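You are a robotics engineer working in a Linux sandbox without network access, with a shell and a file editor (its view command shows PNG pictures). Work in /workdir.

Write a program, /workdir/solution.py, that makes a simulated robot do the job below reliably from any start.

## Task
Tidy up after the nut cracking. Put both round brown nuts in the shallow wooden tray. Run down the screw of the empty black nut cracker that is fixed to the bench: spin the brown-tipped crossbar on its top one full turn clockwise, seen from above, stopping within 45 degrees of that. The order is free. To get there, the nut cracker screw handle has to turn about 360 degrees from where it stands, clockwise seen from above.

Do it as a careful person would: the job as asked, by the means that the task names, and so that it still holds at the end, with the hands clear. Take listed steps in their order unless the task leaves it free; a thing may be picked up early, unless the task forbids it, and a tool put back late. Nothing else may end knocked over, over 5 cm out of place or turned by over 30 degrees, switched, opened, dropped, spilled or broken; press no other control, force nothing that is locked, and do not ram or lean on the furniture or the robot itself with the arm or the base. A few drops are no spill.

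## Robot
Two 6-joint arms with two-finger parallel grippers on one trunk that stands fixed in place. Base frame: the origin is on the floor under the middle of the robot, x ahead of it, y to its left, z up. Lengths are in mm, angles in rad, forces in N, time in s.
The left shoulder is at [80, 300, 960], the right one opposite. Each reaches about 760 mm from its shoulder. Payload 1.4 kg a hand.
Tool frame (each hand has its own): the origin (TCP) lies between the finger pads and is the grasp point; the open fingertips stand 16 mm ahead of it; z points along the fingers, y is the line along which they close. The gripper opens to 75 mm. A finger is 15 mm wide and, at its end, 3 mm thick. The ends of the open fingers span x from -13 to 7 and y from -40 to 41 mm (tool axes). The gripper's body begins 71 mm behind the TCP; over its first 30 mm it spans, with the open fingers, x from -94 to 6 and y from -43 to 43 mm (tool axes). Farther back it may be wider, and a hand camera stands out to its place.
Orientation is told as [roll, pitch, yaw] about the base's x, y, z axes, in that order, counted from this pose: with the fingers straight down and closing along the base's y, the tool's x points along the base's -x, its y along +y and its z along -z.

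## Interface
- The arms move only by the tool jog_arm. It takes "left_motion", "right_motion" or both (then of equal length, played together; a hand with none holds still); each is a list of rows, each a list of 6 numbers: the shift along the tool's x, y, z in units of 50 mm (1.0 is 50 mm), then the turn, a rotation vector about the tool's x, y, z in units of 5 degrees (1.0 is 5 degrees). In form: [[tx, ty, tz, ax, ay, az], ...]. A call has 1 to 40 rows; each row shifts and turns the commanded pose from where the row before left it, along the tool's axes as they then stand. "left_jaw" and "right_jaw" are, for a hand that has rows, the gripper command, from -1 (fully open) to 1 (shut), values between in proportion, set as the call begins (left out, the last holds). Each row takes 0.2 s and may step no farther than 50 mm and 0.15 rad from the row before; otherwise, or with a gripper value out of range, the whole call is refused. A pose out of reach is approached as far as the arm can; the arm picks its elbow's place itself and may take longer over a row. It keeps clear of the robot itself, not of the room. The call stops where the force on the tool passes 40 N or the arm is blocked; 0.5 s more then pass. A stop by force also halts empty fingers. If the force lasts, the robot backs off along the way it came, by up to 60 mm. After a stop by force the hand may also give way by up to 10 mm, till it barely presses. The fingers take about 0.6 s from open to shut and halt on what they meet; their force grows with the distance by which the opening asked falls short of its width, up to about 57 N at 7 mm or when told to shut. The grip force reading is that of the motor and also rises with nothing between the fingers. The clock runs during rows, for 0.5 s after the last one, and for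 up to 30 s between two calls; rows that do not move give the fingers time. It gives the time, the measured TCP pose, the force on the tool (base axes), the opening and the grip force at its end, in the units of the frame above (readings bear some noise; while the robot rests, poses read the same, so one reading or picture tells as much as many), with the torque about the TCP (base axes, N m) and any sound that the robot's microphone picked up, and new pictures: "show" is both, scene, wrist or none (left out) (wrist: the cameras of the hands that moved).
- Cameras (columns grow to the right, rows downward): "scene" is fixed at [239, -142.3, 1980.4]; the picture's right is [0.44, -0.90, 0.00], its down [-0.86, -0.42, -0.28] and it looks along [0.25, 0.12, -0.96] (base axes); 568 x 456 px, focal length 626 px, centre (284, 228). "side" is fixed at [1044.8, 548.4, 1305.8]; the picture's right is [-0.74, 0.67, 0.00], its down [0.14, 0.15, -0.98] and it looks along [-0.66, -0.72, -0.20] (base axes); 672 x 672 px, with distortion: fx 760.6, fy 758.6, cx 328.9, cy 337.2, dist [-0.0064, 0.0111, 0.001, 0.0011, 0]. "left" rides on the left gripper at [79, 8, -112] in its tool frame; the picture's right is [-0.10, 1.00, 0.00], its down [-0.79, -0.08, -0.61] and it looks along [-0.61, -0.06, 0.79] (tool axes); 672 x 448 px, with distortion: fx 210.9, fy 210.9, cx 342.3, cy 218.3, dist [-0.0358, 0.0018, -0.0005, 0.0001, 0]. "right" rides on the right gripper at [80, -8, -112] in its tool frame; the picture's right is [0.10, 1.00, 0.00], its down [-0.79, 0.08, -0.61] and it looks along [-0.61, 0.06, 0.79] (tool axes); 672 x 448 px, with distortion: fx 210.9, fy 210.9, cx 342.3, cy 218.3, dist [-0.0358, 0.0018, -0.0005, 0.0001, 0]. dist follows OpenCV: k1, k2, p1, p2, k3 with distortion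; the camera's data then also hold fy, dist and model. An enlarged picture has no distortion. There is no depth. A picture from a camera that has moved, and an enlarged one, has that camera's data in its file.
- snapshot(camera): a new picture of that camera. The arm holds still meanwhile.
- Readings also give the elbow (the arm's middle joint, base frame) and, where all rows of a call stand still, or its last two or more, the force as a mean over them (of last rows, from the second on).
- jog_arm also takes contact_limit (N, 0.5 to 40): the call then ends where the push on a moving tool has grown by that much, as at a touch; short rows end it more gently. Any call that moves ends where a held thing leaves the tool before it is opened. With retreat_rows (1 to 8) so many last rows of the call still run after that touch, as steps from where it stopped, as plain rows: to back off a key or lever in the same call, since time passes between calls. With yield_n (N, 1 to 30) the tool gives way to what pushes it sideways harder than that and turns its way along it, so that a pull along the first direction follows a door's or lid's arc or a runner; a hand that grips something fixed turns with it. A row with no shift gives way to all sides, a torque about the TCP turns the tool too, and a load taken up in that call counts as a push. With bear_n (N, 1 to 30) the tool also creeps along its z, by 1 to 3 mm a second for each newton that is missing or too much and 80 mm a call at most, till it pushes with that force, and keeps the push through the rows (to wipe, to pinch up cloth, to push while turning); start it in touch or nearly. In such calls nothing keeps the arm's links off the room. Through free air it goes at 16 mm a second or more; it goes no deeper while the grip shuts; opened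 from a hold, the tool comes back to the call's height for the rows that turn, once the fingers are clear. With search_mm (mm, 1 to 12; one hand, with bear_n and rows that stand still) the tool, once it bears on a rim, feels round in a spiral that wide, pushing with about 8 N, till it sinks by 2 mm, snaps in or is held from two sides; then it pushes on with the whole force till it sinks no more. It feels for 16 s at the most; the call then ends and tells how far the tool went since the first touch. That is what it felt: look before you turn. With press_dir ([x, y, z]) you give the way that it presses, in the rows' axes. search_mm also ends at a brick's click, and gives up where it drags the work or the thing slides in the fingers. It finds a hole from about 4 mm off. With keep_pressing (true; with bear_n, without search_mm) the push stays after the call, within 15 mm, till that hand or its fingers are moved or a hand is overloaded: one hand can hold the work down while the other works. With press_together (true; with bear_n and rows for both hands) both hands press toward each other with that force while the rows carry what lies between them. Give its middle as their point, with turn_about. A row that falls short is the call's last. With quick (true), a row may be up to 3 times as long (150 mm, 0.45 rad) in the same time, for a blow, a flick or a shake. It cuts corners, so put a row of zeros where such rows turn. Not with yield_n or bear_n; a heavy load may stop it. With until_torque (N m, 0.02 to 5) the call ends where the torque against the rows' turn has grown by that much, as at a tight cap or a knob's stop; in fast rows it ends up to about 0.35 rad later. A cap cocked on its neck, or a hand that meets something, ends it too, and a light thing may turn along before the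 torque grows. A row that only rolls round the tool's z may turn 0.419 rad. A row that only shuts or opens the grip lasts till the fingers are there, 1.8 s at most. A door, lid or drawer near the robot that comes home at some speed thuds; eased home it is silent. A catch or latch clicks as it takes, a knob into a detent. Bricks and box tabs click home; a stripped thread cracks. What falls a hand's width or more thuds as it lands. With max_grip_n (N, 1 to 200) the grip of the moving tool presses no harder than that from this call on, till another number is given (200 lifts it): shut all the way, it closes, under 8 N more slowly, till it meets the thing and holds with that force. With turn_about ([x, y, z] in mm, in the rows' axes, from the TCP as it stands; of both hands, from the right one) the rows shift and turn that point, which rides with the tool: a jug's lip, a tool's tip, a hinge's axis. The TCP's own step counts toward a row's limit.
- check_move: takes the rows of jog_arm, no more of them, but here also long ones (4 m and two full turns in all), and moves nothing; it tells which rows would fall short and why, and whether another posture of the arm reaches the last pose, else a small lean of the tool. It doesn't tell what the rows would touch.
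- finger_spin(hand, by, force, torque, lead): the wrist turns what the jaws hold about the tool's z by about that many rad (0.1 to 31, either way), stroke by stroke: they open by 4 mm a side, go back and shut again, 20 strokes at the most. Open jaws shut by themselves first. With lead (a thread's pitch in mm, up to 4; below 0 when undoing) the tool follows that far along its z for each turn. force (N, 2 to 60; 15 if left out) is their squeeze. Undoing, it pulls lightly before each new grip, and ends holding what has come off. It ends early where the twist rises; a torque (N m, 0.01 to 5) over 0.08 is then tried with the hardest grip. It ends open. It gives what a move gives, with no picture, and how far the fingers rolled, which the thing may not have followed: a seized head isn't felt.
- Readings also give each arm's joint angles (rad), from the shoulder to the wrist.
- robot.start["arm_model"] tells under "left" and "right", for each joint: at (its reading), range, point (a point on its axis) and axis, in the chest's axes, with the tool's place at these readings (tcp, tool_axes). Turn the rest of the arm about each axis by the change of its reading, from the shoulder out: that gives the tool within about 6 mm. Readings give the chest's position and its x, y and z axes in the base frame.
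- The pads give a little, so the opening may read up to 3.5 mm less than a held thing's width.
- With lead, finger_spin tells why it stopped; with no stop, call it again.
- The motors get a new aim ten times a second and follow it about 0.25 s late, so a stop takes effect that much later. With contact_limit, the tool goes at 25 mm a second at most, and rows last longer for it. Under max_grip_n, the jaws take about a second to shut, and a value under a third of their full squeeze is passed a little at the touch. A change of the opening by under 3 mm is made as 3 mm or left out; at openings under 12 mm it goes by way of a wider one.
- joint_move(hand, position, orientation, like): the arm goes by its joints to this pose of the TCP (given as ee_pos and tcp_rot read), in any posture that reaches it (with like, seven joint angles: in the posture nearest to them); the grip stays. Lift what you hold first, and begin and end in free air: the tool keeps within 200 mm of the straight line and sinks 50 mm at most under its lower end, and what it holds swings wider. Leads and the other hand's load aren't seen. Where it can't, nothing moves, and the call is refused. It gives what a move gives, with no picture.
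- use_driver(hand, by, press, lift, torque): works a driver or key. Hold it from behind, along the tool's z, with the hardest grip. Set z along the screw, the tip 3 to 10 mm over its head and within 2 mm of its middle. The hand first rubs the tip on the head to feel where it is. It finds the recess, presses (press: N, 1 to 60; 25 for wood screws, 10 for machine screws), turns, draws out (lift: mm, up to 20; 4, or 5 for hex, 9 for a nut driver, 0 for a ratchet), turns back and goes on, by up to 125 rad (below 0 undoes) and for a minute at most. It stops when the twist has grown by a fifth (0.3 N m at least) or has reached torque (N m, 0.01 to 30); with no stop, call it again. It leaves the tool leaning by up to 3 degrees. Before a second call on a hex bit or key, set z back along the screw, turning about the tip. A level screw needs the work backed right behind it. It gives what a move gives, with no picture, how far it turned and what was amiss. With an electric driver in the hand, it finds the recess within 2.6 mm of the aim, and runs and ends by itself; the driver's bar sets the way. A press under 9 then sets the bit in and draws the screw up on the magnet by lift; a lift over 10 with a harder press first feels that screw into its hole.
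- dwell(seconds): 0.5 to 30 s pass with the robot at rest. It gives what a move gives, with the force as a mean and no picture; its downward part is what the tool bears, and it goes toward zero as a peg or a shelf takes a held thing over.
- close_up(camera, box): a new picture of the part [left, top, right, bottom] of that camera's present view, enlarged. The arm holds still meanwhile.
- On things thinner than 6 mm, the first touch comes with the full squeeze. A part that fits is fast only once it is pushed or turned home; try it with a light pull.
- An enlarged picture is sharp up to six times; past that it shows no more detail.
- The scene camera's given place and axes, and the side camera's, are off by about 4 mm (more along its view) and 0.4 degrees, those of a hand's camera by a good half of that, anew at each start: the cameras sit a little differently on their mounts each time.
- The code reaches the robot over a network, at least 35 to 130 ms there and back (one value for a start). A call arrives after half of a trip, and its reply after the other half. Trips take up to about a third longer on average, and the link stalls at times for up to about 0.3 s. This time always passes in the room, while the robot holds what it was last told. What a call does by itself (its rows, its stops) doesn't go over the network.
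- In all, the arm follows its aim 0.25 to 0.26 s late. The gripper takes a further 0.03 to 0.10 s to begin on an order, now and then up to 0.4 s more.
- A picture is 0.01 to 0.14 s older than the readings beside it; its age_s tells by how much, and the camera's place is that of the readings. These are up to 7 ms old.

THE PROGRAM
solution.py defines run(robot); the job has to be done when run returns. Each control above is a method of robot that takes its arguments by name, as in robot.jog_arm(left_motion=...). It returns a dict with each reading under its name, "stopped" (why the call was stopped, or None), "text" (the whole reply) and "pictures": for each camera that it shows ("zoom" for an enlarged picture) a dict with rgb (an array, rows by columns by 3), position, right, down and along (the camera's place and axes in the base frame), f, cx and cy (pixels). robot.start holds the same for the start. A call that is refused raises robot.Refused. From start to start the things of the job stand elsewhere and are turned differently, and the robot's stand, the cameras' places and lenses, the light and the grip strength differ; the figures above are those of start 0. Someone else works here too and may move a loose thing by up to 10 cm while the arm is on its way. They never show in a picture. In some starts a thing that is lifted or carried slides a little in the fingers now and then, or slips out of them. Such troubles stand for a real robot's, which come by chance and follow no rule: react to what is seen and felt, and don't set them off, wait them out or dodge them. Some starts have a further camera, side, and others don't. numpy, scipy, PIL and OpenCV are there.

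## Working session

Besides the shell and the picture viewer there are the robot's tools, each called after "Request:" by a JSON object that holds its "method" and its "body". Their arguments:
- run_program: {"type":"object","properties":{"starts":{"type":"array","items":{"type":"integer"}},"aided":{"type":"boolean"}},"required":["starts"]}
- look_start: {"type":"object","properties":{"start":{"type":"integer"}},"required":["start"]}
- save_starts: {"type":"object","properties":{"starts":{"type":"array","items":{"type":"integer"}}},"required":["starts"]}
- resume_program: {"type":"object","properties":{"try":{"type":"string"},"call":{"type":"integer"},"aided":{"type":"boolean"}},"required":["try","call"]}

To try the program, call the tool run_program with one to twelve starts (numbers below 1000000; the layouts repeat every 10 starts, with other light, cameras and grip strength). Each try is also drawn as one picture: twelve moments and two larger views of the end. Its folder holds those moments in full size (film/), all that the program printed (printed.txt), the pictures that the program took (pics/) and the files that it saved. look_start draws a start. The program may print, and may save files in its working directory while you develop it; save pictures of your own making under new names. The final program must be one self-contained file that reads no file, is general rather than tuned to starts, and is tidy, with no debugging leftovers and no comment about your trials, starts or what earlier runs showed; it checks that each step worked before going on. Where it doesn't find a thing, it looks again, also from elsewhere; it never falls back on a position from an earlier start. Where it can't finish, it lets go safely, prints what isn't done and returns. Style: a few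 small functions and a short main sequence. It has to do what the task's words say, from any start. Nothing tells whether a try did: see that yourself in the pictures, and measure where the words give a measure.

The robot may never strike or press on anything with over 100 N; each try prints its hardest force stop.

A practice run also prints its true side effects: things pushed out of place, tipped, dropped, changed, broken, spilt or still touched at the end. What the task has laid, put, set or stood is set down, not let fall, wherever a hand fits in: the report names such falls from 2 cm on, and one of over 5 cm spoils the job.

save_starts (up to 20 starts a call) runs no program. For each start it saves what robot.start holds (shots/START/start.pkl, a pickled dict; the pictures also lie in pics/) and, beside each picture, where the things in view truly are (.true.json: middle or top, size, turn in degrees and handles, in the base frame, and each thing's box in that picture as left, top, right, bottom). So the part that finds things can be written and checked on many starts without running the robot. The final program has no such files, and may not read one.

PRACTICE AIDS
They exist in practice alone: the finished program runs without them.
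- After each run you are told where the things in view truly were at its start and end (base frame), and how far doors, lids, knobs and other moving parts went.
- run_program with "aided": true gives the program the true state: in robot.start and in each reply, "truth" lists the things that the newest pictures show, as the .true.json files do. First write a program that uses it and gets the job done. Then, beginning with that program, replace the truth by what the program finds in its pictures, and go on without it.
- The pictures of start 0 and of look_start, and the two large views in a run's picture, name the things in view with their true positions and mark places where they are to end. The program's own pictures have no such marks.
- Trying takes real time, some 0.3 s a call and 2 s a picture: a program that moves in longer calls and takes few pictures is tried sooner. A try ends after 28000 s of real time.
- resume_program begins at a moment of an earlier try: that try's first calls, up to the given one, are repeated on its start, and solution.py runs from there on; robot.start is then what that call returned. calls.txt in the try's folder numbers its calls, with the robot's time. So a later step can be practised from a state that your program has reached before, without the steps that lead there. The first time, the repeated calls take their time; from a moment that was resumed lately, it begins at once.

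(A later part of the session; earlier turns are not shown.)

Request:
{"method": "run_program", "body": {"starts": [140,141,142,143,144,145,146,147,148,149,151,153]}}

```text
start 140: the program ran to its end; ended at 311 s after 222 calls; force stops 0; side effects: none; picture: runs/016_start140/film.png
truly, at the start (base frame, mm): macadamia nut middle [518.0, -223.0, 891.0], turned -173.0 degrees; nut tray middle [558.0, -19.0, 892.0], turned 164.0 degrees; macadamia nut middle [478.0, -125.0, 891.0], turned -121.0 degrees; nut cracker screw handle middle [636.0, -141.0, 1035.0], turned to 45.0 degrees (shut 0.0, open 900.0); nut cracker screw foot middle [636.0, -141.0, 947.0], slid to 1.0 (shut -1.0, open 21.0); inverter power switch middle [328.0, -696.0, 784.0], turned to 24.0 degrees (shut 0.0, open 24.0); rechargeable battery middle [777.0, 70.0, 887.0], turned -140.0 degrees
truly, at the end (base frame, mm): macadamia nut middle [540.0, -13.0, 895.0], turned 177.0 degrees; nut tray middle [557.0, -19.0, 892.0], turned 164.0 degrees; macadamia nut middle [587.0, -26.0, 895.0], turned -99.0 degrees; nut cracker screw handle middle [636.0, -141.0, 1035.0], turned to 404.5 degrees (shut 0.0, open 900.0); nut cracker screw foot middle [636.0, -141.0, 939.0], slid to 9.0 (shut -1.0, open 21.0); meter clear key middle [432.0, -695.0, 1071.0], slid to -0.0 (shut 0.0, open 3.0); meter seven key middle [432.0, -695.0, 1104.0], slid to -0.0 (shut 0.0, open 3.0); meter four key middle [432.0, -695.0, 1137.0], slid to -0.0 (shut 0.0, open 3.0)
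truly, parts that move: nut cracker screw handle turns from 0 (shut) to 900 (open) degrees: 45 at the start, 45 to 404.5 on the way, 404.5 at the end; nut cracker screw foot slides from -1 (shut) to 21 (open) mm: 1 at the start, 1 to 9 on the way, 9 at the end; inverter power switch turns from 0 (shut) to 24 (open) degrees: 24 at the start, 24 to 24 on the way, 24 at the end; bottom right spares cabinet drawer slides from 0 (shut) to 125 (open) mm: 0 at the start, 0 to 0 on the way, 0 at the end; wind-up lantern crank turns from 0 (shut) to 360 (open) degrees: -0 at the start, -0 to -0 on the way, -0 at the end; wind-up lantern switch slides from 0 (shut) to 3 (open) mm: -0 at the start, -0 to -0 on the way, -0 at the end; bottom third spares cabinet drawer slides from 0 (shut) to 125 (open) mm: 0 at the start, 0 to 0 on the way, 0 at the end; bottom second spares cabinet drawer slides from 0 (shut) to 125 (open) mm: 0 at the start, 0 to 0 on the way, 0 at the end

start 141: the program ran to its end; ended at 428 s after 305 calls; force stops 0; side effects: none; picture: runs/016_start141/film.png
truly, at the start (base frame, mm): macadamia nut middle [631.0, -9.0, 891.0], turned 95.0 degrees; nut tray middle [683.0, 137.0, 892.0], turned -2.0 degrees; macadamia nut middle [585.0, -105.0, 891.0], turned 159.0 degrees; nut cracker screw handle middle [700.0, 0.0, 1035.0], turned to 45.0 degrees (shut 0.0, open 900.0); rechargeable battery middle [650.0, 404.0, 887.0], turned -95.0 degrees; rechargeable battery middle [650.0, 444.0, 887.0], turned -82.0 degrees; rechargeable battery middle [650.0, 484.0, 887.0], turned -96.0 degrees; empty drink can middle [570.0, 660.0, 937.0], turned 166.0 degrees; wind-up lantern switch middle [794.0, 200.0, 920.0], slid to -0.0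 (shut 0.0, open 3.0); nut cracker screw foot middle [700.0, 0.0, 947.0], slid to 1.0 (shut -1.0, open 21.0); battery charger middle [820.0, 400.0, 895.0], turned -90.0 degrees; empty drink can middle [670.0, 650.0, 937.0], turned -112.0 degrees
truly, at the end (base frame, mm): macadamia nut middle [673.0, 137.0, 895.0], turned 88.0 degrees; nut tray middle [684.0, 137.0, 892.0], turned -2.0 degrees; macadamia nut middle [706.0, 131.0, 895.0], turned -175.0 degrees; nut cracker screw handle middle [700.0, 0.0, 1035.0], turned to 406.8 degrees (shut 0.0, open 900.0); rechargeable battery middle [650.0, 404.0, 887.0], turned -95.0 degrees; rechargeable battery middle [650.0, 444.0, 887.0], turned -82.0 degrees; rechargeable battery middle [650.0, 484.0, 887.0], turned -96.0 degrees
truly, parts that move: nut cracker screw handle turns from 0 (shut) to 900 (open) degrees: 45 at the start, 44.9 to 406.8 on the way, 406.8 at the end; wind-up lantern switch slides from 0 (shut) to 3 (open) mm: -0 at the start, -0 to -0 on the way, -0 at the end; nut cracker screw foot slides from -1 (shut) to 21 (open) mm: 1 at the start, 1 to 9 on the way, 9 at the end; wind-up lantern crank turns from 0 (shut) to 360 (open) degrees: -0 at the start, -0 to -0 on the way, -0 at the end; bottom third spares cabinet drawer slides from 0 (shut) to 125 (open) mm: 0 at the start, 0 to 0 on the way, 0 at the end; bottom right spares cabinet drawer slides from 0 (shut) to 125 (open) mm: 0 at the start, 0 to 0 on the way, 0 at the end; bottom second spares cabinet drawer slides from 0 (shut) to 125 (open) mm: 0 at the start, 0 to 0 on the way, 0 at the end; bottom left spares cabinet drawer slides from 0 (shut) to 125 (open) mm: 0 at the start, 0 to 0 on the way, 0 at the end

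start 142: the program ran to its end; ended at 362 s after 258 calls; force stops 0; side effects: none; picture: runs/016_start142/film.png
truly, at the start (base frame, mm): macadamia nut middle [448.0, -114.0, 891.0], turned -96.0 degrees; nut tray middle [588.0, 35.0, 892.0], turned 59.0 degrees; macadamia nut middle [421.0, -203.0, 891.0], turned 123.0 degrees; nut cracker screw handle middle [601.0, -177.0, 1035.0], turned to 45.0 degrees (shut 0.0, open 900.0); nut cracker screw foot middle [601.0, -177.0, 947.0], slid to 1.0 (shut -1.0, open 21.0); rechargeable battery middle [751.0, 45.0, 887.0], turned -140.0 degrees; inverter power switch middle [293.0, -732.0, 784.0], turned to 24.0 degrees (shut 0.0, open 24.0)
truly, at the end (base frame, mm): macadamia nut middle [586.0, 13.0, 895.0], turned -81.0 degrees; nut tray middle [587.0, 35.0, 892.0], turned 59.0 degrees; macadamia nut middle [587.0, 63.0, 895.0], turned 163.0 degrees; nut cracker screw handle middle [601.0, -177.0, 1035.0], turned to 404.3 degrees (shut 0.0, open 900.0); nut cracker screw foot middle [601.0, -177.0, 939.0], slid to 9.0 (shut -1.0, open 21.0); meter clear key middle [396.0, -730.0, 1071.0], slid to -0.0 (shut 0.0, open 3.0)
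truly, parts that move: nut cracker screw handle turns from 0 (shut) to 900 (open) degrees: 45 at the start, 45 to 404.3 on the way, 404.3 at the end; nut cracker screw foot slides from -1 (shut) to 21 (open) mm: 1 at the start, 1 to 9 on the way, 9 at the end; inverter power switch turns from 0 (shut) to 24 (open) degrees: 24 at the start, 24 to 24 on the way, 24 at the end; meter clear key slides from 0 (shut) to 3 (open) mm: -0 at the start, -0 to -0 on the way, -0 at the end; wind-up lantern switch slides from 0 (shut) to 3 (open) mm: -0 at the start, -0 to -0 on the way, -0 at the end; wind-up lantern crank turns from 0 (shut) to 360 (open) degrees: -0 at the start, -0 to -0 on the way, -0 at the end; bottom right spares cabinet drawer slides from 0 (shut) to 125 (open) mm: 0 at the start, 0 to 0 on the way, 0 at the end; bottom third spares cabinet drawer slides from 0 (shut) to 125 (open) mm: 0 at the start, 0 to 0 on the way, 0 at the end

start 143: the program ran to its end; ended at 316 s after 229 calls; force stops 0; side effects: none; picture: runs/016_start143/film.png
truly, at the start (base frame, mm): macadamia nut middle [369.0, 291.0, 891.0], turned 141.0 degrees; nut tray middle [475.0, 503.0, 892.0], turned -66.0 degrees; macadamia nut middle [437.0, 255.0, 891.0], turned -136.0 degrees; nut cracker screw handle middle [500.0, 350.0, 1035.0], turned to 45.0 degrees (shut 0.0, open 900.0); inverter mute button middle [676.0, -315.0, 785.0], slid to -0.0 (shut 0.0, open 3.0); inverter power switch middle [675.0, -260.0, 784.0], turned to 24.0 degrees (shut 0.0, open 24.0); nut cracker screw foot middle [500.0, 350.0, 947.0], slid to 1.0 (shut -1.0, open 21.0); rechargeable battery middle [450.0, 671.0, 887.0], turned -95.0 degrees; rechargeable battery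 middle [450.0, 711.0, 887.0], turned -82.0 degrees; rechargeable battery middle [450.0, 751.0, 887.0], turned -96.0 degrees; wind-up lantern switch middle [594.0, 550.0, 920.0], slid to -0.0 (shut 0.0, open 3.0); meter enter key middle [746.0, -254.0, 1071.0], slid to -0.0 (shut 0.0, open 3.0); meter zero key middle [746.0, -220.0, 1071.0], slid to -0.0 (shut 0.0, open 3.0); meter clear key middle [746.0, -186.0, 1071.0], slid to -0.0 (shut 0.0, open 3.0); meter nine key middle [746.0, -254.0, 1104.0], slid to -0.0 (shut 0.0, open 3.0); wind-up lantern crank middle [650.0, 464.0, 990.0], turned to -0.0 degrees (shut 0.0, open 360.0)
truly, at the end (base frame, mm): macadamia nut middle [477.0, 469.0, 895.0], turned 154.0 degrees; nut tray middle [476.0, 501.0, 892.0], turned -66.0 degrees; macadamia nut middle [471.0, 518.0, 895.0], turned -137.0 degrees; nut cracker screw handle middle [500.0, 350.0, 1035.0], turned to 401.5 degrees (shut 0.0, open 900.0); nut cracker screw foot middle [500.0, 350.0, 939.0], slid to 8.9 (shut -1.0, open 21.0); wind-up lantern crank middle [650.0, 464.0, 990.0], turned to -0.0 degrees (shut 0.0, open 360.0); wind-up lantern switch middle [594.0, 550.0, 920.0], slid to -0.0 (shut 0.0, open 3.0); rechargeable battery middle [450.0, 671.0, 887.0], turned -95.0 degrees; inverter mute button middle [676.0, -315.0, 785.0], slid to -0.0 (shut 0.0, open 3.0); inverter power switch middle [675.0, -260.0, 784.0], turned to 24.0 degrees (shut 0.0, open 24.0)
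truly, parts that move: nut cracker screw handle turns from 0 (shut) to 900 (open) degrees: 45 at the start, 45 to 401.5 on the way, 401.5 at the end; inverter mute button slides from 0 (shut) to 3 (open) mm: -0 at the start, -0 to -0 on the way, -0 at the end; inverter power switch turns from 0 (shut) to 24 (open) degrees: 24 at the start, 24 to 24 on the way, 24 at the end; nut cracker screw foot slides from -1 (shut) to 21 (open) mm: 1 at the start, 1 to 8.9 on the way, 8.9 at the end; wind-up lantern switch slides from 0 (shut) to 3 (open) mm: -0 at the start, -0 to -0 on the way, -0 at the end; meter enter key slides from 0 (shut) to 3 (open) mm: -0 at the start, -0 to -0 on the way, -0 at the end; meter zero key slides from 0 (shut) to 3 (open) mm: -0 at the start, -0 to -0 on the way, -0 at the end; meter clear key slides from 0 (shut) to 3 (open) mm: -0 at the start, -0 to -0 on the way, -0 at the end

start 144: the program ran to its end; ended at 379 s after 264 calls; force stops 0; side effects: none; picture: runs/016_start144/film.png
truly, at the start (base frame, mm): macadamia nut middle [469.0, -20.0, 891.0], turned 133.0 degrees; nut tray middle [651.0, 0.0, 892.0], turned -15.0 degrees; macadamia nut middle [475.0, -186.0, 891.0], turned -94.0 degrees; nut cracker screw handle middle [566.0, -141.0, 1035.0], turned to 45.0 degrees (shut 0.0, open 900.0); nut cracker screw foot middle [566.0, -141.0, 947.0], slid to 1.0 (shut -1.0, open 21.0); meter clear key middle [361.0, -695.0, 1071.0], slid to -0.0 (shut 0.0, open 3.0)
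truly, at the end (base frame, mm): macadamia nut middle [651.0, -3.0, 895.0], turned 142.0 degrees; nut tray middle [650.0, 0.0, 892.0], turned -15.0 degrees; macadamia nut middle [613.0, 23.0, 895.0], turned -69.0 degrees; nut cracker screw handle middle [566.0, -141.0, 1035.0], turned to 408.3 degrees (shut 0.0, open 900.0); nut cracker screw foot middle [566.0, -141.0, 939.0], slid to 9.1 (shut -1.0, open 21.0); meter clear key middle [361.0, -695.0, 1071.0], slid to -0.0 (shut 0.0, open 3.0); meter seven key middle [361.0, -695.0, 1104.0], slid to -0.0 (shut 0.0, open 3.0); meter four key middle [361.0, -695.0, 1137.0], slid to -0.0 (shut 0.0, open 3.0); meter zero key middle [337.0, -719.0, 1071.0], slid to -0.0 (shut 0.0, open 3.0); meter one key middle [361.0, -695.0, 1170.0], slid to -0.0 (shut 0.0, open 3.0); meter eight key middle [337.0, -719.0, 1104.0], slid to -0.0 (shut 0.0, open 3.0); meter five key middle [337.0, -719.0, 1137.0], slid to -0.0 (shut 0.0, open 3.0); meter two key middle [337.0, -719.0, 1170.0], slid to -0.0 (shut 0.0, open 3.0); meter enter key middle [313.0, -743.0, 1071.0], slid to -0.0 (shut 0.0, open 3.0); bottom right spares cabinet drawer middle [597.0, -407.0, 1329.0], slid to 0.0 (shut 0.0, open 125.0); meter nine key middle [313.0, -743.0, 1104.0], slid to -0.0 (shut 0.0, open 3.0)
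truly, parts that move: nut cracker screw handle turns from 0 (shut) to 900 (open) degrees: 45 at the start, 45 to 408.3 on the way, 408.3 at the end; nut cracker screw foot slides from -1 (shut) to 21 (open) mm: 1 at the start, 1 to 9.1 on the way, 9.1 at the end; meter clear key slides from 0 (shut) to 3 (open) mm: -0 at the start, -0 to -0 on the way, -0 at the end; meter seven key slides from 0 (shut) to 3 (open) mm: -0 at the start, -0 to -0 on the way, -0 at the end; meter zero key slides from 0 (shut) to 3 (open) mm: -0 at the start, -0 to -0 on the way, -0 at the end; meter four key slides from 0 (shut) to 3 (open) mm: -0 at the start, -0 to -0 on the way, -0 at the end; meter eight key slides from 0 (shut) to 3 (open) mm: -0 at the start, -0 to -0 on the way, -0 at the end; meter one key slides from 0 (shut) to 3 (open) mm: -0 at the start, -0 to -0 on the way, -0 at the end

start 145: the program ran to its end; ended at 319 s after 226 calls; force stops 0; side effects: none; picture: runs/016_start145/film.png
truly, at the start (base frame, mm): macadamia nut middle [563.0, -144.0, 891.0], turned -13.0 degrees; nut tray middle [684.0, -42.0, 892.0], turned -50.0 degrees; macadamia nut middle [502.0, -74.0, 891.0], turned -5.0 degrees; nut cracker screw handle middle [636.0, -212.0, 1035.0], turned to 45.0 degrees (shut 0.0, open 900.0); nut cracker screw foot middle [636.0, -212.0, 947.0], slid to 1.0 (shut -1.0, open 21.0)
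truly, at the end (base frame, mm): macadamia nut middle [657.0, -32.0, 895.0], turned 15.0 degrees; nut tray middle [684.0, -43.0, 892.0], turned -51.0 degrees; macadamia nut middle [676.0, -68.0, 895.0], turned 5.0 degrees; nut cracker screw handle middle [636.0, -212.0, 1035.0], turned to 404.4 degrees (shut 0.0, open 900.0); nut cracker screw foot middle [636.0, -212.0, 939.0], slid to 9.0 (shut -1.0, open 21.0)
truly, parts that move: nut cracker screw handle turns from 0 (shut) to 900 (open) degrees: 45 at the start, 45 to 404.4 on the way, 404.4 at the end; nut cracker screw foot slides from -1 (shut) to 21 (open) mm: 1 at the start, 1 to 9 on the way, 9 at the end; wind-up lantern crank turns from 0 (shut) to 360 (open) degrees: -0 at the start, -0 to -0 on the way, -0 at the end; wind-up lantern switch slides from 0 (shut) to 3 (open) mm: -0 at the start, -0 to -0 on the way, -0 at the end; bottom right spares cabinet drawer slides from 0 (shut) to 125 (open) mm: 0 at the start, 0 to 0 on the way, 0 at the end; bottom third spares cabinet drawer slides from 0 (shut) to 125 (open) mm: 0 at the start, 0 to 0 on the way, 0 at the end; bottom second spares cabinet drawer slides from 0 (shut) to 125 (open) mm: 0 at the start, 0 to 0 on the way, 0 at the end; third right spares cabinet drawer slides from 0 (shut) to 125 (open) mm: 0 at the start, 0 to 0 on the way, 0 at the end

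start 146: the program ran to its end; ended at 379 s after 275 calls; force stops 0; side effects: none; picture: runs/016_start146/film.png
truly, at the start (base frame, mm): macadamia nut middle [606.0, 2.0, 891.0], turned 38.0 degrees; nut tray middle [597.0, 256.0, 892.0], turned -59.0 degrees; macadamia nut middle [572.0, -150.0, 891.0], turned -2.0 degrees; nut cracker screw handle middle [700.0, -100.0, 1035.0], turned to 45.0 degrees (shut 0.0, open 900.0); rechargeable battery middle [650.0, 394.0, 887.0], turned -95.0 degrees; rechargeable battery middle [650.0, 434.0, 887.0], turned -82.0 degrees; rechargeable battery middle [650.0, 474.0, 887.0], turned -96.0 degrees; empty drink can middle [570.0, 560.0, 937.0], turned 166.0 degrees; nut cracker screw foot middle [700.0, -100.0, 947.0], slid to 1.0 (shut -1.0, open 21.0); empty drink can middle [670.0, 550.0, 937.0], turned -112.0 degrees; battery charger middle [820.0, 300.0, 895.0], turned -90.0 degrees; wind-up lantern switch middle [794.0, 100.0, 920.0], slid to -0.0 (shut 0.0, open 3.0)
truly, at the end (base frame, mm): macadamia nut middle [624.0, 232.0, 895.0], turned 61.0 degrees; nut tray middle [597.0, 256.0, 892.0], turned -59.0 degrees; macadamia nut middle [586.0, 261.0, 895.0], turned 30.0 degrees; nut cracker screw handle middle [700.0, -100.0, 1035.0], turned to 403.0 degrees (shut 0.0, open 900.0); empty drink can middle [570.0, 560.0, 937.0], turned 166.0 degrees; rechargeable battery middle [650.0, 394.0, 887.0], turned -95.0 degrees; rechargeable battery middle [650.0, 434.0, 887.0], turned -82.0 degrees; rechargeable battery middle [650.0, 474.0, 887.0], turned -96.0 degrees
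truly, parts that move: nut cracker screw handle turns from 0 (shut) to 900 (open) degrees: 45 at the start, 45 to 403 on the way, 403 at the end; nut cracker screw foot slides from -1 (shut) to 21 (open) mm: 1 at the start, 1 to 9 on the way, 9 at the end; wind-up lantern switch slides from 0 (shut) to 3 (open) mm: -0 at the start, -0 to -0 on the way, -0 at the end; wind-up lantern crank turns from 0 (shut) to 360 (open) degrees: -0 at the start, -0 to -0 on the way, -0 at the end; bottom third spares cabinet drawer slides from 0 (shut) to 125 (open) mm: 0 at the start, 0 to 0 on the way, 0 at the end; bottom second spares cabinet drawer slides from 0 (shut) to 125 (open) mm: 0 at the start, 0 to 0 on the way, 0 at the end; bottom left spares cabinet drawer slides from 0 (shut) to 125 (open) mm: 0 at the start, 0 to 0 on the way, 0 at the end; third second spares cabinet drawer slides from 0 (shut) to 125 (open) mm: 0 at the start, 0 to 0 on the way, 0 at the end

start 147: the program ran to its end; ended at 491 s after 377 calls; force stops 0; side effects: none; picture: runs/016_start147/film.png
truly, at the start (base frame, mm): macadamia nut middle [624.0, -13.0, 891.0], turned 138.0 degrees; nut tray middle [683.0, 129.0, 892.0], turned -108.0 degrees; macadamia nut middle [650.0, -117.0, 891.0], turned -137.0 degrees; nut cracker screw handle middle [707.0, -71.0, 1035.0], turned to 45.0 degrees (shut 0.0, open 900.0); inverter power switch middle [399.0, -625.0, 784.0], turned to 24.0 degrees (shut 0.0, open 24.0); inverter mute button middle [362.0, -666.0, 785.0], slid to -0.0 (shut 0.0, open 3.0); meter clear key middle [502.0, -624.0, 1071.0], slid to -0.0 (shut 0.0, open 3.0); nut cracker screw foot middle [707.0, -71.0, 947.0], slid to 1.0 (shut -1.0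, open 21.0); meter zero key middle [478.0, -648.0, 1071.0], slid to -0.0 (shut 0.0, open 3.0); meter seven key middle [502.0, -624.0, 1104.0], slid to -0.0 (shut 0.0, open 3.0); meter eight key middle [478.0, -648.0, 1104.0], slid to -0.0 (shut 0.0, open 3.0); meter enter key middle [454.0, -672.0, 1071.0], slid to -0.0 (shut 0.0, open 3.0); meter four key middle [502.0, -624.0, 1137.0], slid to -0.0 (shut 0.0, open 3.0); meter nine key middle [454.0, -672.0, 1104.0], slid to -0.0 (shut 0.0, open 3.0); meter five key middle [478.0, -648.0, 1137.0], slid to -0.0 (shut 0.0, open 3.0); meter one key middle [502.0, -624.0, 1170.0], slid to -0.0 (shut 0.0, open 3.0)
truly, at the end (base frame, mm): macadamia nut middle [677.0, 140.0, 895.0], turned 152.0 degrees; nut tray middle [683.0, 129.0, 892.0], turned -108.0 degrees; macadamia nut middle [652.0, 103.0, 897.0], turned 50.0 degrees; nut cracker screw handle middle [707.0, -71.0, 1035.0], turned to 407.1 degrees (shut 0.0, open 900.0); meter clear key middle [502.0, -624.0, 1071.0], slid to -0.0 (shut 0.0, open 3.0); meter seven key middle [502.0, -624.0, 1104.0], slid to -0.0 (shut 0.0, open 3.0); meter zero key middle [478.0, -648.0, 1071.0], slid to -0.0 (shut 0.0, open 3.0); meter four key middle [502.0, -624.0, 1137.0], slid to -0.0 (shut 0.0, open 3.0); meter eight key middle [478.0, -648.0, 1104.0], slid to -0.0 (shut 0.0, open 3.0); meter enter key middle [454.0, -672.0, 1071.0], slid to -0.0 (shut 0.0, open 3.0); meter five key middle [478.0, -648.0, 1137.0], slid to -0.0 (shut 0.0, open 3.0); meter one key middle [502.0, -624.0, 1170.0], slid to -0.0 (shut 0.0, open 3.0); meter nine key middle [454.0, -672.0, 1104.0], slid to -0.0 (shut 0.0, open 3.0); meter two key middle [478.0, -648.0, 1170.0], slid to -0.0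 (shut 0.0, open 3.0); inverter power switch middle [399.0, -625.0, 784.0], turned to 24.0 degrees (shut 0.0, open 24.0); meter six key middle [454.0, -672.0, 1137.0], slid to -0.0 (shut 0.0, open 3.0)
truly, parts that move: nut cracker screw handle turns from 0 (shut) to 900 (open) degrees: 45 at the start, 45 to 407.1 on the way, 407.1 at the end; inverter power switch turns from 0 (shut) to 24 (open) degrees: 24 at the start, 24 to 24 on the way, 24 at the end; inverter mute button slides from 0 (shut) to 3 (open) mm: -0 at the start, -0 to -0 on the way, -0 at the end; meter clear key slides from 0 (shut) to 3 (open) mm: -0 at the start, -0 to -0 on the way, -0 at the end; nut cracker screw foot slides from -1 (shut) to 21 (open) mm: 1 at the start, 1 to 9 on the way, 9 at the end; meter zero key slides from 0 (shut) to 3 (open) mm: -0 at the start, -0 to -0 on the way, -0 at the end; meter seven key slides from 0 (shut) to 3 (open) mm: -0 at the start, -0 to -0 on the way, -0 at the end; meter eight key slides from 0 (shut) to 3 (open) mm: -0 at the start, -0 to -0 on the way, -0 at the end
Trying again: putting both nuts in the tray (the nut is at the end of the arm's reach).
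Trying again: putting both nuts in the tray (the fingers do not get round the nut).
Trying again: putting both nuts in the tray (the right hand was stopped: stopped in row 1 (right hand): the held thing left the tool; the commanded pose is now the measured one).

start 148: the program ran to its end; ended at 318 s after 230 calls; force stops 0; side effects: none; picture: runs/016_start148/film.png
truly, at the start (base frame, mm): macadamia nut middle [473.0, -174.0, 891.0], turned -33.0 degrees; nut tray middle [631.0, 54.0, 892.0], turned -58.0 degrees; macadamia nut middle [487.0, -36.0, 891.0], turned 116.0 degrees; nut cracker screw handle middle [601.0, -106.0, 1035.0], turned to 45.0 degrees (shut 0.0, open 900.0); nut cracker screw foot middle [601.0, -106.0, 947.0], slid to 1.0 (shut -1.0, open 21.0); inverter power switch middle [293.0, -661.0, 784.0], turned to 24.0 degrees (shut 0.0, open 24.0); rechargeable battery middle [756.0, 120.0, 887.0], turned -140.0 degrees; meter clear key middle [396.0, -659.0, 1071.0], slid to -0.0 (shut 0.0, open 3.0); rechargeable battery middle [784.0, 148.0, 887.0], turned -127.0 degrees; meter seven key middle [396.0, -659.0, 1104.0], slid to -0.0 (shut 0.0, open 3.0); meter zero key middle [372.0, -683.0, 1071.0], slid to -0.0 (shut 0.0, open 3.0); rechargeable battery middle [812.0, 176.0, 887.0], turned -141.0 degrees; wind-up lantern crank middle [788.0, -132.0, 990.0], turned to -0.0 degrees (shut 0.0, open 360.0); meter four key middle [396.0, -659.0, 1137.0], slid to -0.0 (shut 0.0, open 3.0); meter eight key middle [372.0, -683.0, 1104.0], slid to -0.0 (shut 0.0, open 3.0)
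truly, at the end (base frame, mm): macadamia nut middle [625.0, 62.0, 895.0], turned -24.0 degrees; nut tray middle [631.0, 53.0, 892.0], turned -58.0 degrees; macadamia nut middle [653.0, 44.0, 895.0], turned 131.0 degrees; nut cracker screw handle middle [601.0, -106.0, 1035.0], turned to 412.0 degrees (shut 0.0, open 900.0); nut cracker screw foot middle [601.0, -106.0, 939.0], slid to 9.2 (shut -1.0, open 21.0); meter clear key middle [396.0, -659.0, 1071.0], slid to -0.0 (shut 0.0, open 3.0); meter seven key middle [396.0, -659.0, 1104.0], slid to -0.0 (shut 0.0, open 3.0); meter four key middle [396.0, -659.0, 1137.0], slid to -0.0 (shut 0.0, open 3.0); meter zero key middle [372.0, -683.0, 1071.0], slid to -0.0 (shut 0.0, open 3.0); meter eight key middle [372.0, -683.0, 1104.0], slid to -0.0 (shut 0.0, open 3.0); meter one key middle [396.0, -659.0, 1170.0], slid to -0.0 (shut 0.0, open 3.0); meter five key middle [372.0, -683.0, 1137.0], slid to -0.0 (shut 0.0, open 3.0); meter enter key middle [348.0, -707.0, 1071.0], slid to -0.0 (shut 0.0, open 3.0); meter two key middle [372.0, -683.0, 1170.0], slid to -0.0 (shut 0.0, open 3.0); meter nine key middle [348.0, -707.0, 1104.0], slid to -0.0 (shut 0.0, open 3.0); meter six key middle [348.0, -707.0, 1137.0], slid to -0.0 (shut 0.0, open 3.0)
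truly, parts that move: nut cracker screw handle turns from 0 (shut) to 900 (open) degrees: 45 at the start, 45 to 412 on the way, 412 at the end; nut cracker screw foot slides from -1 (shut) to 21 (open) mm: 1 at the start, 1 to 9.2 on the way, 9.2 at the end; inverter power switch turns from 0 (shut) to 24 (open) degrees: 24 at the start, 24 to 24 on the way, 24 at the end; meter clear key slides from 0 (shut) to 3 (open) mm: -0 at the start, -0 to -0 on the way, -0 at the end; meter seven key slides from 0 (shut) to 3 (open) mm: -0 at the start, -0 to -0 on the way, -0 at the end; meter zero key slides from 0 (shut) to 3 (open) mm: -0 at the start, -0 to -0 on the way, -0 at the end; wind-up lantern crank turns from 0 (shut) to 360 (open) degrees: -0 at the start, -0 to -0 on the way, -0 at the end; meter four key slides from 0 (shut) to 3 (open) mm: -0 at the start, -0 to -0 on the way, -0 at the end

start 149: the program ran to its end; ended at 329 s after 232 calls; force stops 0; side effects: none; picture: runs/016_start149/film.png
truly, at the start (base frame, mm): macadamia nut middle [499.0, -102.0, 891.0], turned 28.0 degrees; nut tray middle [554.0, 14.0, 892.0], turned -86.0 degrees; macadamia nut middle [461.0, -137.0, 891.0], turned 156.0 degrees; nut cracker screw handle middle [566.0, -141.0, 1035.0], turned to 45.0 degrees (shut 0.0, open 900.0); nut cracker screw foot middle [566.0, -141.0, 947.0], slid to 1.0 (shut -1.0, open 21.0); inverter power switch middle [258.0, -696.0, 784.0], turned to 24.0 degrees (shut 0.0, open 24.0); meter clear key middle [361.0, -695.0, 1071.0], slid to -0.0 (shut 0.0, open 3.0)
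truly, at the end (base frame, mm): macadamia nut middle [556.0, 50.0, 895.0], turned -27.0 degrees; nut tray middle [554.0, 14.0, 892.0], turned -85.0 degrees; macadamia nut middle [565.0, -4.0, 895.0], turned -174.0 degrees; nut cracker screw handle middle [566.0, -141.0, 1035.0], turned to 407.8 degrees (shut 0.0, open 900.0); nut cracker screw foot middle [566.0, -141.0, 939.0], slid to 9.1 (shut -1.0, open 21.0); meter clear key middle [361.0, -695.0, 1071.0], slid to -0.0 (shut 0.0, open 3.0); meter seven key middle [361.0, -695.0, 1104.0], slid to -0.0 (shut 0.0, open 3.0); meter four key middle [361.0, -695.0, 1137.0], slid to -0.0 (shut 0.0, open 3.0); meter zero key middle [337.0, -719.0, 1071.0], slid to -0.0 (shut 0.0, open 3.0); meter one key middle [361.0, -695.0, 1170.0], slid to -0.0 (shut 0.0, open 3.0); meter eight key middle [337.0, -719.0, 1104.0], slid to -0.0 (shut 0.0, open 3.0); meter five key middle [337.0, -719.0, 1137.0], slid to -0.0 (shut 0.0, open 3.0); meter enter key middle [313.0, -743.0, 1071.0], slid to -0.0 (shut 0.0, open 3.0); meter two key middle [337.0, -719.0, 1170.0], slid to -0.0 (shut 0.0, open 3.0); bottom right spares cabinet drawer middle [597.0, -407.0, 1329.0], slid to 0.0 (shut 0.0, open 125.0)
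truly, parts that move: nut cracker screw handle turns from 0 (shut) to 900 (open) degrees: 45 at the start, 45 to 407.8 on the way, 407.8 at the end; nut cracker screw foot slides from -1 (shut) to 21 (open) mm: 1 at the start, 1 to 9.1 on the way, 9.1 at the end; inverter power switch turns from 0 (shut) to 24 (open) degrees: 24 at the start, 24 to 24 on the way, 24 at the end; meter clear key slides from 0 (shut) to 3 (open) mm: -0 at the start, -0 to -0 on the way, -0 at the end; meter seven key slides from 0 (shut) to 3 (open) mm: -0 at the start, -0 to -0 on the way, -0 at the end; meter zero key slides from 0 (shut) to 3 (open) mm: -0 at the start, -0 to -0 on the way, -0 at the end; meter four key slides from 0 (shut) to 3 (open) mm: -0 at the start, -0 to -0 on the way, -0 at the end; meter eight key slides from 0 (shut) to 3 (open) mm: -0 at the start, -0 to -0 on the way, -0 at the end

start 151: the program ran to its end; ended at 371 s after 262 calls; force stops 0; side effects: none; picture: runs/016_start151/film.png
truly, at the start (base frame, mm): macadamia nut middle [631.0, -9.0, 891.0], turned 95.0 degrees; nut tray middle [683.0, 137.0, 892.0], turned -2.0 degrees; macadamia nut middle [585.0, -105.0, 891.0], turned 159.0 degrees; nut cracker screw handle middle [700.0, 0.0, 1035.0], turned to 45.0 degrees (shut 0.0, open 900.0); rechargeable battery middle [650.0, 404.0, 887.0], turned -95.0 degrees; rechargeable battery middle [650.0, 444.0, 887.0], turned -82.0 degrees; rechargeable battery middle [650.0, 484.0, 887.0], turned -96.0 degrees; empty drink can middle [570.0, 660.0, 937.0], turned 166.0 degrees; wind-up lantern switch middle [794.0, 200.0, 920.0], slid to -0.0 (shut 0.0, open 3.0); nut cracker screw foot middle [700.0, 0.0,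 947.0], slid to 1.0 (shut -1.0, open 21.0); battery charger middle [820.0, 400.0, 895.0], turned -90.0 degrees; empty drink can middle [670.0, 650.0, 937.0], turned -112.0 degrees
truly, at the end (base frame, mm): macadamia nut middle [651.0, 137.0, 895.0], turned 97.0 degrees; nut tray middle [683.0, 137.0, 892.0], turned -2.0 degrees; macadamia nut middle [700.0, 133.0, 895.0], turned -175.0 degrees; nut cracker screw handle middle [700.0, 0.0, 1035.0], turned to 412.1 degrees (shut 0.0, open 900.0); rechargeable battery middle [650.0, 404.0, 887.0], turned -95.0 degrees; rechargeable battery middle [650.0, 444.0, 887.0], turned -82.0 degrees; rechargeable battery middle [650.0, 484.0, 887.0], turned -96.0 degrees
truly, parts that move: nut cracker screw handle turns from 0 (shut) to 900 (open) degrees: 45 at the start, 45 to 412.1 on the way, 412.1 at the end; wind-up lantern switch slides from 0 (shut) to 3 (open) mm: -0 at the start, -0 to -0 on the way, -0 at the end; nut cracker screw foot slides from -1 (shut) to 21 (open) mm: 1 at the start, 1 to 9.2 on the way, 9.2 at the end; wind-up lantern crank turns from 0 (shut) to 360 (open) degrees: -0 at the start, -0 to -0 on the way, -0 at the end; bottom third spares cabinet drawer slides from 0 (shut) to 125 (open) mm: 0 at the start, 0 to 0 on the way, 0 at the end; bottom second spares cabinet drawer slides from 0 (shut) to 125 (open) mm: 0 at the start, 0 to 0 on the way, 0 at the end; bottom right spares cabinet drawer slides from 0 (shut) to 125 (open) mm: 0 at the start, 0 to 0 on the way, 0 at the end; bottom left spares cabinet drawer slides from 0 (shut) to 125 (open) mm: 0 at the start, 0 to 0 on the way, 0 at the end

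start 153: the program ran to its end; ended at 293 s after 214 calls; force stops 0; side effects: none; picture: runs/016_start153/film.png
truly, at the start (base frame, mm): macadamia nut middle [369.0, 291.0, 891.0], turned 141.0 degrees; nut tray middle [475.0, 503.0, 892.0], turned -66.0 degrees; macadamia nut middle [437.0, 255.0, 891.0], turned -136.0 degrees; nut cracker screw handle middle [500.0, 350.0, 1035.0], turned to 45.0 degrees (shut 0.0, open 900.0); inverter mute button middle [676.0, -315.0, 785.0], slid to -0.0 (shut 0.0, open 3.0); inverter power switch middle [675.0, -260.0, 784.0], turned to 24.0 degrees (shut 0.0, open 24.0); nut cracker screw foot middle [500.0, 350.0, 947.0], slid to 1.0 (shut -1.0, open 21.0); rechargeable battery middle [450.0, 671.0, 887.0], turned -95.0 degrees; rechargeable battery middle [450.0, 711.0, 887.0], turned -82.0 degrees; rechargeable battery middle [450.0, 751.0, 887.0], turned -96.0 degrees; wind-up lantern switch middle [594.0, 550.0, 920.0], slid to -0.0 (shut 0.0, open 3.0); meter enter key middle [746.0, -254.0, 1071.0], slid to -0.0 (shut 0.0, open 3.0); meter zero key middle [746.0, -220.0, 1071.0], slid to -0.0 (shut 0.0, open 3.0); meter clear key middle [746.0, -186.0, 1071.0], slid to -0.0 (shut 0.0, open 3.0); meter nine key middle [746.0, -254.0, 1104.0], slid to -0.0 (shut 0.0, open 3.0); wind-up lantern crank middle [650.0, 464.0, 990.0], turned to -0.0 degrees (shut 0.0, open 360.0)
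truly, at the end (base frame, mm): macadamia nut middle [469.0, 515.0, 895.0], turned 171.0 degrees; nut tray middle [475.0, 503.0, 892.0], turned -66.0 degrees; macadamia nut middle [486.0, 485.0, 895.0], turned 153.0 degrees; nut cracker screw handle middle [500.0, 350.0, 1035.0], turned to 395.9 degrees (shut 0.0, open 900.0); nut cracker screw foot middle [500.0, 350.0, 939.0], slid to 8.8 (shut -1.0, open 21.0); wind-up lantern crank middle [650.0, 464.0, 990.0], turned to -0.0 degrees (shut 0.0, open 360.0); wind-up lantern switch middle [594.0, 550.0, 920.0], slid to -0.0 (shut 0.0, open 3.0); rechargeable battery middle [450.0, 671.0, 887.0], turned -95.0 degrees; wind-up lantern middle [650.0, 550.0, 1002.0], turned -90.0 degrees; inverter mute button middle [676.0, -315.0, 785.0], slid to -0.0 (shut 0.0, open 3.0); inverter power switch middle [675.0, -260.0, 784.0], turned to 24.0 degrees (shut 0.0, open 24.0)
truly, parts that move: nut cracker screw handle turns from 0 (shut) to 900 (open) degrees: 45 at the start, 45 to 395.9 on the way, 395.9 at the end; inverter mute button slides from 0 (shut) to 3 (open) mm: -0 at the start, -0 to -0 on the way, -0 at the end; inverter power switch turns from 0 (shut) to 24 (open) degrees: 24 at the start, 24 to 24 on the way, 24 at the end; nut cracker screw foot slides from -1 (shut) to 21 (open) mm: 1 at the start, 1 to 8.8 on the way, 8.8 at the end; wind-up lantern switch slides from 0 (shut) to 3 (open) mm: -0 at the start, -0 to -0 on the way, -0 at the end; meter enter key slides from 0 (shut) to 3 (open) mm: -0 at the start, -0 to -0 on the way, -0 at the end; meter zero key slides from 0 (shut) to 3 (open) mm: -0 at the start, -0 to -0 on the way, -0 at the end; meter clear key slides from 0 (shut) to 3 (open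) mm: -0 at the start, -0 to -0 on the way, -0 at the end
```

```bash
cd /workdir; grep -n "PRINT\|SURVEY" runs/016_start147/log.txt; n=$(grep -n "held thing" runs/016_start147/log.txt | head -1 | cut -d: -f1); sed -n "$((n-75)),$((n+14))p" runs/016_start147/log.txt | cut -c1-190
```

```text
16:SURVEY (array([ 700.,  -69., 1034.]), 0.0, 314.0, array([673.5, 127.8, 905. ]), 72.0, [array([613.5, -10.9, 891.5]), array([ 641.2, -114.6,  891.5])])
69:SURVEY (array([ 700.,  -69., 1034.]), 0.0, 314.0, array([673.5, 127.8, 905. ]), 72.0, [array([667.1, 142.5, 896. ]), array([ 641.2, -114.6,  891.5])])
82:PRINT Trying again: putting both nuts in the tray (the nut is at the end of the arm's reach).
88:SURVEY (array([ 700.,  -69., 1034.]), 0.0, 314.0, array([673.5, 127.8, 905. ]), 72.0, [array([667.1, 142.5, 896. ]), array([ 640.8, -114.3,  891.5])])
122:PRINT Trying again: putting both nuts in the tray (the fingers do not get round the nut).
134:SURVEY (array([ 700.,  -69., 1034.]), 0.0, 314.0, array([673.5, 127.8, 905. ]), 72.0, [array([667.1, 142.5, 896. ]), array([ 640.8, -114.3,  891.5])])
177:PRINT Trying again: putting both nuts in the tray (the right hand was stopped: stopped in row 1 (right hand): the held thing left the tool; the commanded pose is now the measured one).
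184:SURVEY (array([ 700.,  -69., 1034.]), 0.0, 314.0, array([673.5, 127.8, 905. ]), 72.0, [array([667.1, 142.5, 896. ]), array([ 543. , -156.3,  891.5])])
239:SURVEY (array([ 700.,  -69., 1034.]), 0.0, 314.0, array([673.5, 127.8, 905. ]), 72.0, [array([667., 143., 896.]), array([568.1, -13.5, 891.5])])
290:SURVEY (array([ 700.,  -69., 1034.]), 0.0, 314.0, array([673.2, 126.9, 905. ]), 72.0, [array([667., 143., 896.]), array([641.9, 105.5, 896. ])])
  go  [ 625.3 -131.3  915.2   47.7   44. ] (5, 3)
   118 r n5 [ 610.9 -144.2  931.2   48.3   43.6] [-4.8 -2.  -2.9  0.5 -0.5] w38.9 g0 F [-4. -2.  1.]   
   119 r n5 [ 629.  -129.8  918.8   47.7   44.8] [ 3.7  1.5  3.5 -0.   0.8] w38.9 g0 F [1. 0. 1.]   
   120 r n2 [ 625.5 -129.8  911.9   47.8   43.8] [-0.8  1.1 -4.3  0.  -0.4] w38.9 g0 F [3. 0. 1.]   
   121 r n2 [ 625.5 -130.1  911.9   47.8   43.8] [ 0.1  0.8 -2.5  0.  -0.1] w38.9 g0 F [-1. -0.  1.]   
   122 r n2 [ 625.2 -130.9  909.9   47.6   43.5] [-0.2  0.1 -4.5 -0.1 -0.5] w38.9 g0 F [ 7.  1. -0.]   
 SIGHT10 0.60 [ 7.   9.2 -4.4] dist 176
SIGHT (True, array([18.6, 11.8, -5. ]))
  go  [ 637.  -118.4  901.3   47.7   44. ] (5, 3)
   124 r n4 [ 629.7 -128.8  915.4   47.9   44.2] [ 0.7 -1.   8.6  0.2  0.4] w38.9 g0 F [-7. -2. -1.]   
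   125 r n3 [ 631.2 -125.   911.5   46.8   43.6] [-5.8 -6.5 10.3 -0.9 -0.4] w38.9 g0 F [-13.  -5.   1.]   
   126 r n2 [ 632.  -124.5  911.    46.8   43.3] [-3.6 -4.4  7.2 -0.8 -0.6] w38.6 g0 F [-5. -5.  7.]   
   127 r n2 [ 632.5 -124.   910.6   46.7   43. ] [-3.3 -4.   6.9 -0.7 -0.8] w38.4 g0 F [-3. -4. 11.]   
   128 r n2 [ 632.5 -123.5  910.2   46.9   42.7] [-3.4 -3.6  6.6 -0.6 -1.1] w38.4 g0 F [-13.  -8.  10.]   
 SIGHT11 0.60 [-6.6 -5.7  1.7] dist 146
SIGHT (True, array([12. ,  6.1, -3.3]))
  go  [ 637.  -118.4  901.3   47.7   44. ] (5, 3)
   129 r n2 [ 638.7 -118.3  907.4   47.5   44.4] [ 1.7  0.1  6.1 -0.2  0.4] w38.4 g0 F [-3. -5. 15.]   
   130 r n2 [ 638.5 -118.4  907.    47.5   44.2] [ 1.1  0.   4.2 -0.1  0.1] w38.4 g0 F [-17.  -6.  12.]   
  go  [ 637.  -118.4  897.3   47.7   44. ] (3, 4.5)
   131 r n4 [ 638.9 -118.4  906.2   47.9   44.7] [1.9 0.  8.9 0.2 0.7] w38.4 g0 F [-6. -6. 18.]   
PRINT Trying again: putting both nuts in the tray (the fingers do not get round the nut).
EASE [ 10.9  19.4 -54.3   3.1   1.7]
   133 r n6 [ 637.4 -120.2  910.4   47.5   44.4] [  9.4  17.6 -50.1   2.7   1.4] w38.9 g0 F [-10.  -2.  -1.]   
  go  [ 630.3 -127.9  951.1   47.5   44.4] (10, 12)
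   135 r n5 [ 627.6 -125.2  933.5   47.7   43. ] [ -2.7   2.7 -17.6   0.2  -1.4] w38.9 g0 F [-13.  -1.  -5.]   
   136 r n2 [ 633.7 -126.8  959.4   47.9   45.5] [ 4.1  0.5 12.7  0.3  1.4] w38.9 g0 F [2. 2. 2.]   
  go [ 461.9 -213.4  989.7   23.9   37.8] [ 290.  -300.1 1020.     0.    30. ] (20,)
   138 r n5 [ 546.8 -168.7  969.4   36.4   40.9] [-1.   1.4 -5.2  0.5 -0.7] w38.9 g0 F [9. 2. 3.]   
   139 r n5 [ 462.6 -213.   992.    23.4   38.2] [ 0.8  0.5  2.3 -0.5  0.5] w38.9 g0 F [7. 1. 3.]   
   141 r n5 [ 378.1 -256.7 1008.    12.1   34.4] [2.2 0.1 3.1 0.1 0.5] w38.9 g0 F [2. 1. 0.]   
   142 r n5 [ 290.2 -299.9 1020.4    0.2   30.4] [0.2 0.2 0.4 0.2 0.4] w38.9 g0 F [2. 2. 3.]   
 FIT tray_match 0.92 [673.5 127.8 905. ] 72.0
SURVEY (array([ 700.,  -69., 1034.]), 0.0, 314.0, array([673.5, 127.8, 905. ]), 72.0, [array([667.1, 142.5, 896. ]), array([ 640.8, -114.3,  891.5])])
   152 r n4 [ 289.7 -300.1 1020.1    0.1   30.4]  w38.9 g0 F [2. 1. 2.]   
  go [ 441.3 -219.8  983.8   13.9   37.2] [ 592.8 -139.5  947.6   27.7   44. ] (20, 6)
   154 r n6 [ 384.5 -250.5  991.7    8.4   33.5] [-6.2 -3.9 -4.2 -0.9 -1.4] w38.9 g0 F [-2. -0.  0.]   
   156 r n6 [ 492.3 -193.5  974.5   18.5   39.6] [ 0.5 -0.4  2.7 -0.   0.1] w38.9 g0 F [-2. -2. -0.]   
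   157 r n6 [ 594.6 -138.1  953.5   27.4   44.8] [ 1.8  1.5  5.9 -0.3  0.8] w38.9 g0 F [-12.  -4.  -3.]   
   158 r n2 [ 593.3 -137.   949.7   28.1   44.4] [0.1 2.2 0.6 0.4 0.2] w38.9 g0 F [-4. -0. -1.]   
 TIPS 0.61 [-3.8 -7.  -3.4]
CALIBRATE [ 4.3 -4.1  2.7]
 corr 0.98 n 17197
TRAY_MOVED False
 SIGHT13 0.72 [ 2.  -0.   8.5] dist 204
SIGHT (True, array([14. ,  6. ,  5.2]))
  go  [ 620.5 -125.   915.2   27.7   44. ] (5, 3)
   160 r n5 [ 606.5 -131.6  925.8   28.3   44.2] [-1.  -1.3 -1.   0.4 -0. ] w38.9 g0 F [-6. -2. -0.]   
   162 r n4 [ 620.  -125.   914.7   27.9   44. ] [-0.5 -0.1 -0.5  0.2  0. ] w38.9 g0 F [-13.  -5.  -3.]   
 SIGHT14 0.65 [-2.6  1.4  0.5] dist 164
SIGHT (True, array([11.4,  7.5,  5.7]))
  go  [ 635.8 -116.9  901.3   27.7   44. ] (5, 3)
   163 r n5 [ 634.3 -118.7  904.9   27.5   43.6] [-1.6 -1.8  3.6 -0.3 -0.4] w38.9 g0 F [-13.  -6.  -1.]   
   164 r n2 [ 634.6 -118.6  905.1   27.4   43.5] [-0.9 -1.2  2.9 -0.3 -0.4] w38.9 g0 F [-1. -2.  4.]   
   165 r n2 [ 634.8 -118.4  904.8   27.6   43.6] [-0.8 -1.   2.6 -0.  -0.3] w38.9 g0 F [-3. -2.  6.]   
   166 r n2 [ 634.8 -118.4  904.8   27.7   43.6] [-0.8 -1.1  2.6 -0.  -0.3] w38.9 g0 F [-1. -3.  6.]   
 SIGHT15 0.72 [ 0.8  0.5 -1.9] dist 149
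SIGHT (True, array([12.3,  7.9,  3.8]))
  go  [ 635.8 -116.9  901.3   27.7   44. ] (5, 3)
   167 r n2 [ 633.9 -118.4  906.2   27.7   44. ] [-1.9 -1.5  4.9 -0.1  0. ] w38.9 g0 F [ 2. -2.  8.]   
   168 r n2 [ 633.8 -118.4  905.9   27.7   44. ] [-1.5 -1.1  3.4 -0.   0. ] w38.9 g0 F [-7. -4.  7.]   
   169 r n2 [ 633.8 -118.3  905.6   27.7   44. ] [-1.5 -1.   3.2 -0.   0. ] w38.9 g0 F [-11.  -6.   9.]   
   170 r n2 [ 634.  -118.2  905.3   27.7   43.6] [-1.3 -1.   2.9 -0.  -0.4] w38.9 g0 F [-15.  -7.   8.]   
  go  [ 635.8 -116.9  897.3   27.7   44. ] (3, 4.5)
   171 r n3 [ 634.5 -118.   904.6   27.7   43.6] [-1.3 -1.1  7.3 -0.  -0.4] w38.9 g0 F [-14.  -8.  10.]   
   172 r n2 [ 634.7 -117.9  904.4   27.7   43.8] [-0.8 -0.7  5.3 -0.  -0.1] w38.9 g0 F [-6. -5. 15.]   
   173 r n2 [ 634.5 -117.9  904.    27.7   43.8] [-1.  -0.8  4.9 -0.  -0.2] w38.9 g0 F [-15.  -8.  14.]   
   174 r n2 [ 634.7 -117.8  903.5   27.7   43.8] [-0.8 -0.7  4.5 -0.  -0.2] w38.9 g0 F [-24. -11.  15.]   
   176 r n4 [ 631.2 -109.9  897.8   29.    44. ]  w18.5 g30 F [-16.  -6.  16.]   
  go  [ 601.6 -134.9  937.3   27.7   44. ] (6, 8)
   178 r n5 [ 630.  -110.7  899.6   28.5   47.1] [ 13.6  11.7 -17.9   0.1   3.1] w18.5 g30 F [-1. -1. 11.]   
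   179 r n5 [ 610.1 -130.5  902.2   27.7   44.3] [  8.5   4.3 -35.1   0.    0.3] w18.5 g30 F [11.  4.  1.]   
   180 r n2 [ 598.3 -139.   916.2   27.2   41.3] [ -5.4  -5.2 -12.3  -0.6  -2.8] w18.5 g30 F [ 0.  0. -2.]   
   181 r n2 [ 600.  -137.6  933.1   27.3   43.1] [-0.8 -1.7  1.1 -0.3 -0.2] w18.5 g30 F [ 0. -1. -2.]   
  go [541.9 -77.7 935.7  28.5  42. ] [553.9 -17.8 938.4  29.7  41. ] (7, 6)
   184 r n6 [ 599.1 -136.2  932.4   27.4   42.9] [ 28.1 -28.6  -2.   -0.5   0.3] w0.0 g38 F [-2. -1. -2.]  stopped in row 1 (right hand): the held thing left the tool; the commanded pose is 
PRINT Trying again: putting both nuts in the tray (the right hand was stopped: stopped in row 1 (right hand): the held thing left the tool; the commanded pose is now the measured one).
  go [ 444.6 -218.2  976.2   13.7   36.5] [ 290.  -300.1 1020.     0.    30. ] (20,)
   186 r n5 [ 524.8 -173.7  951.6   21.2   39.9] [ 3.   3.5 -2.7  0.7  0.2] w0.0 g38 F [6. 3. 2.]   
   187 r n5 [ 444.3 -218.1  979.5   13.8   36.8] [-0.2  0.   3.3  0.1  0.3] w0.0 g38 F [6. 2. 2.]   
   189 r n5 [ 366.  -257.9 1000.2    6.5   33.5] [-1.3  1.2  2.1 -0.3  0.3] w0.0 g38 F [5. 2. 3.]   
   190 r n5 [ 291.4 -301.8 1021.6   -0.3   30.1] [ 1.4 -1.7  1.6 -0.3  0.1] w0.0 g38 F [3. 2. 3.]   
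 FIT tray_match 0.92 [673.5 127.8 905. ] 72.0
SURVEY (array([ 700.,  -69., 1034.]), 0.0, 314.0, array([673.5, 127.8, 905. ]), 72.0, [array([667.1, 142.5, 896. ]), array([ 543. , -156.3,  891.5])])
   201 r n4 [ 290.6 -301.9 1021.    -0.4   29.9]  w37.9 g0 F [1. 0. 1.]   
  go [ 394.3 -235.8  987.4    8.1   33.5] [ 498.  -169.7  953.8   16.6   37. ] (20, 6)
   203 r n5 [ 357.5 -257.2  993.6    5.7   31.5] [-7.2 -2.5 -3.4  0.  -0.9] w37.9 g0 F [-3.  0. -0.]   
   205 r n5 [ 439.8 -208.4  974.9   11.4   35.2] [ 1.1 -1.   1.9 -0.3  0.2] w37.9 g0 F [-3. -2. -1.]   
   206 r n4 [ 497.3 -170.2  954.9   16.3   36.8] [-0.6 -0.6  1.1 -0.3 -0.2] w37.9 g0 F [-6. -2. -2.]   
 TIPS 0.83 [-5.1 -1.8  1.8]
```

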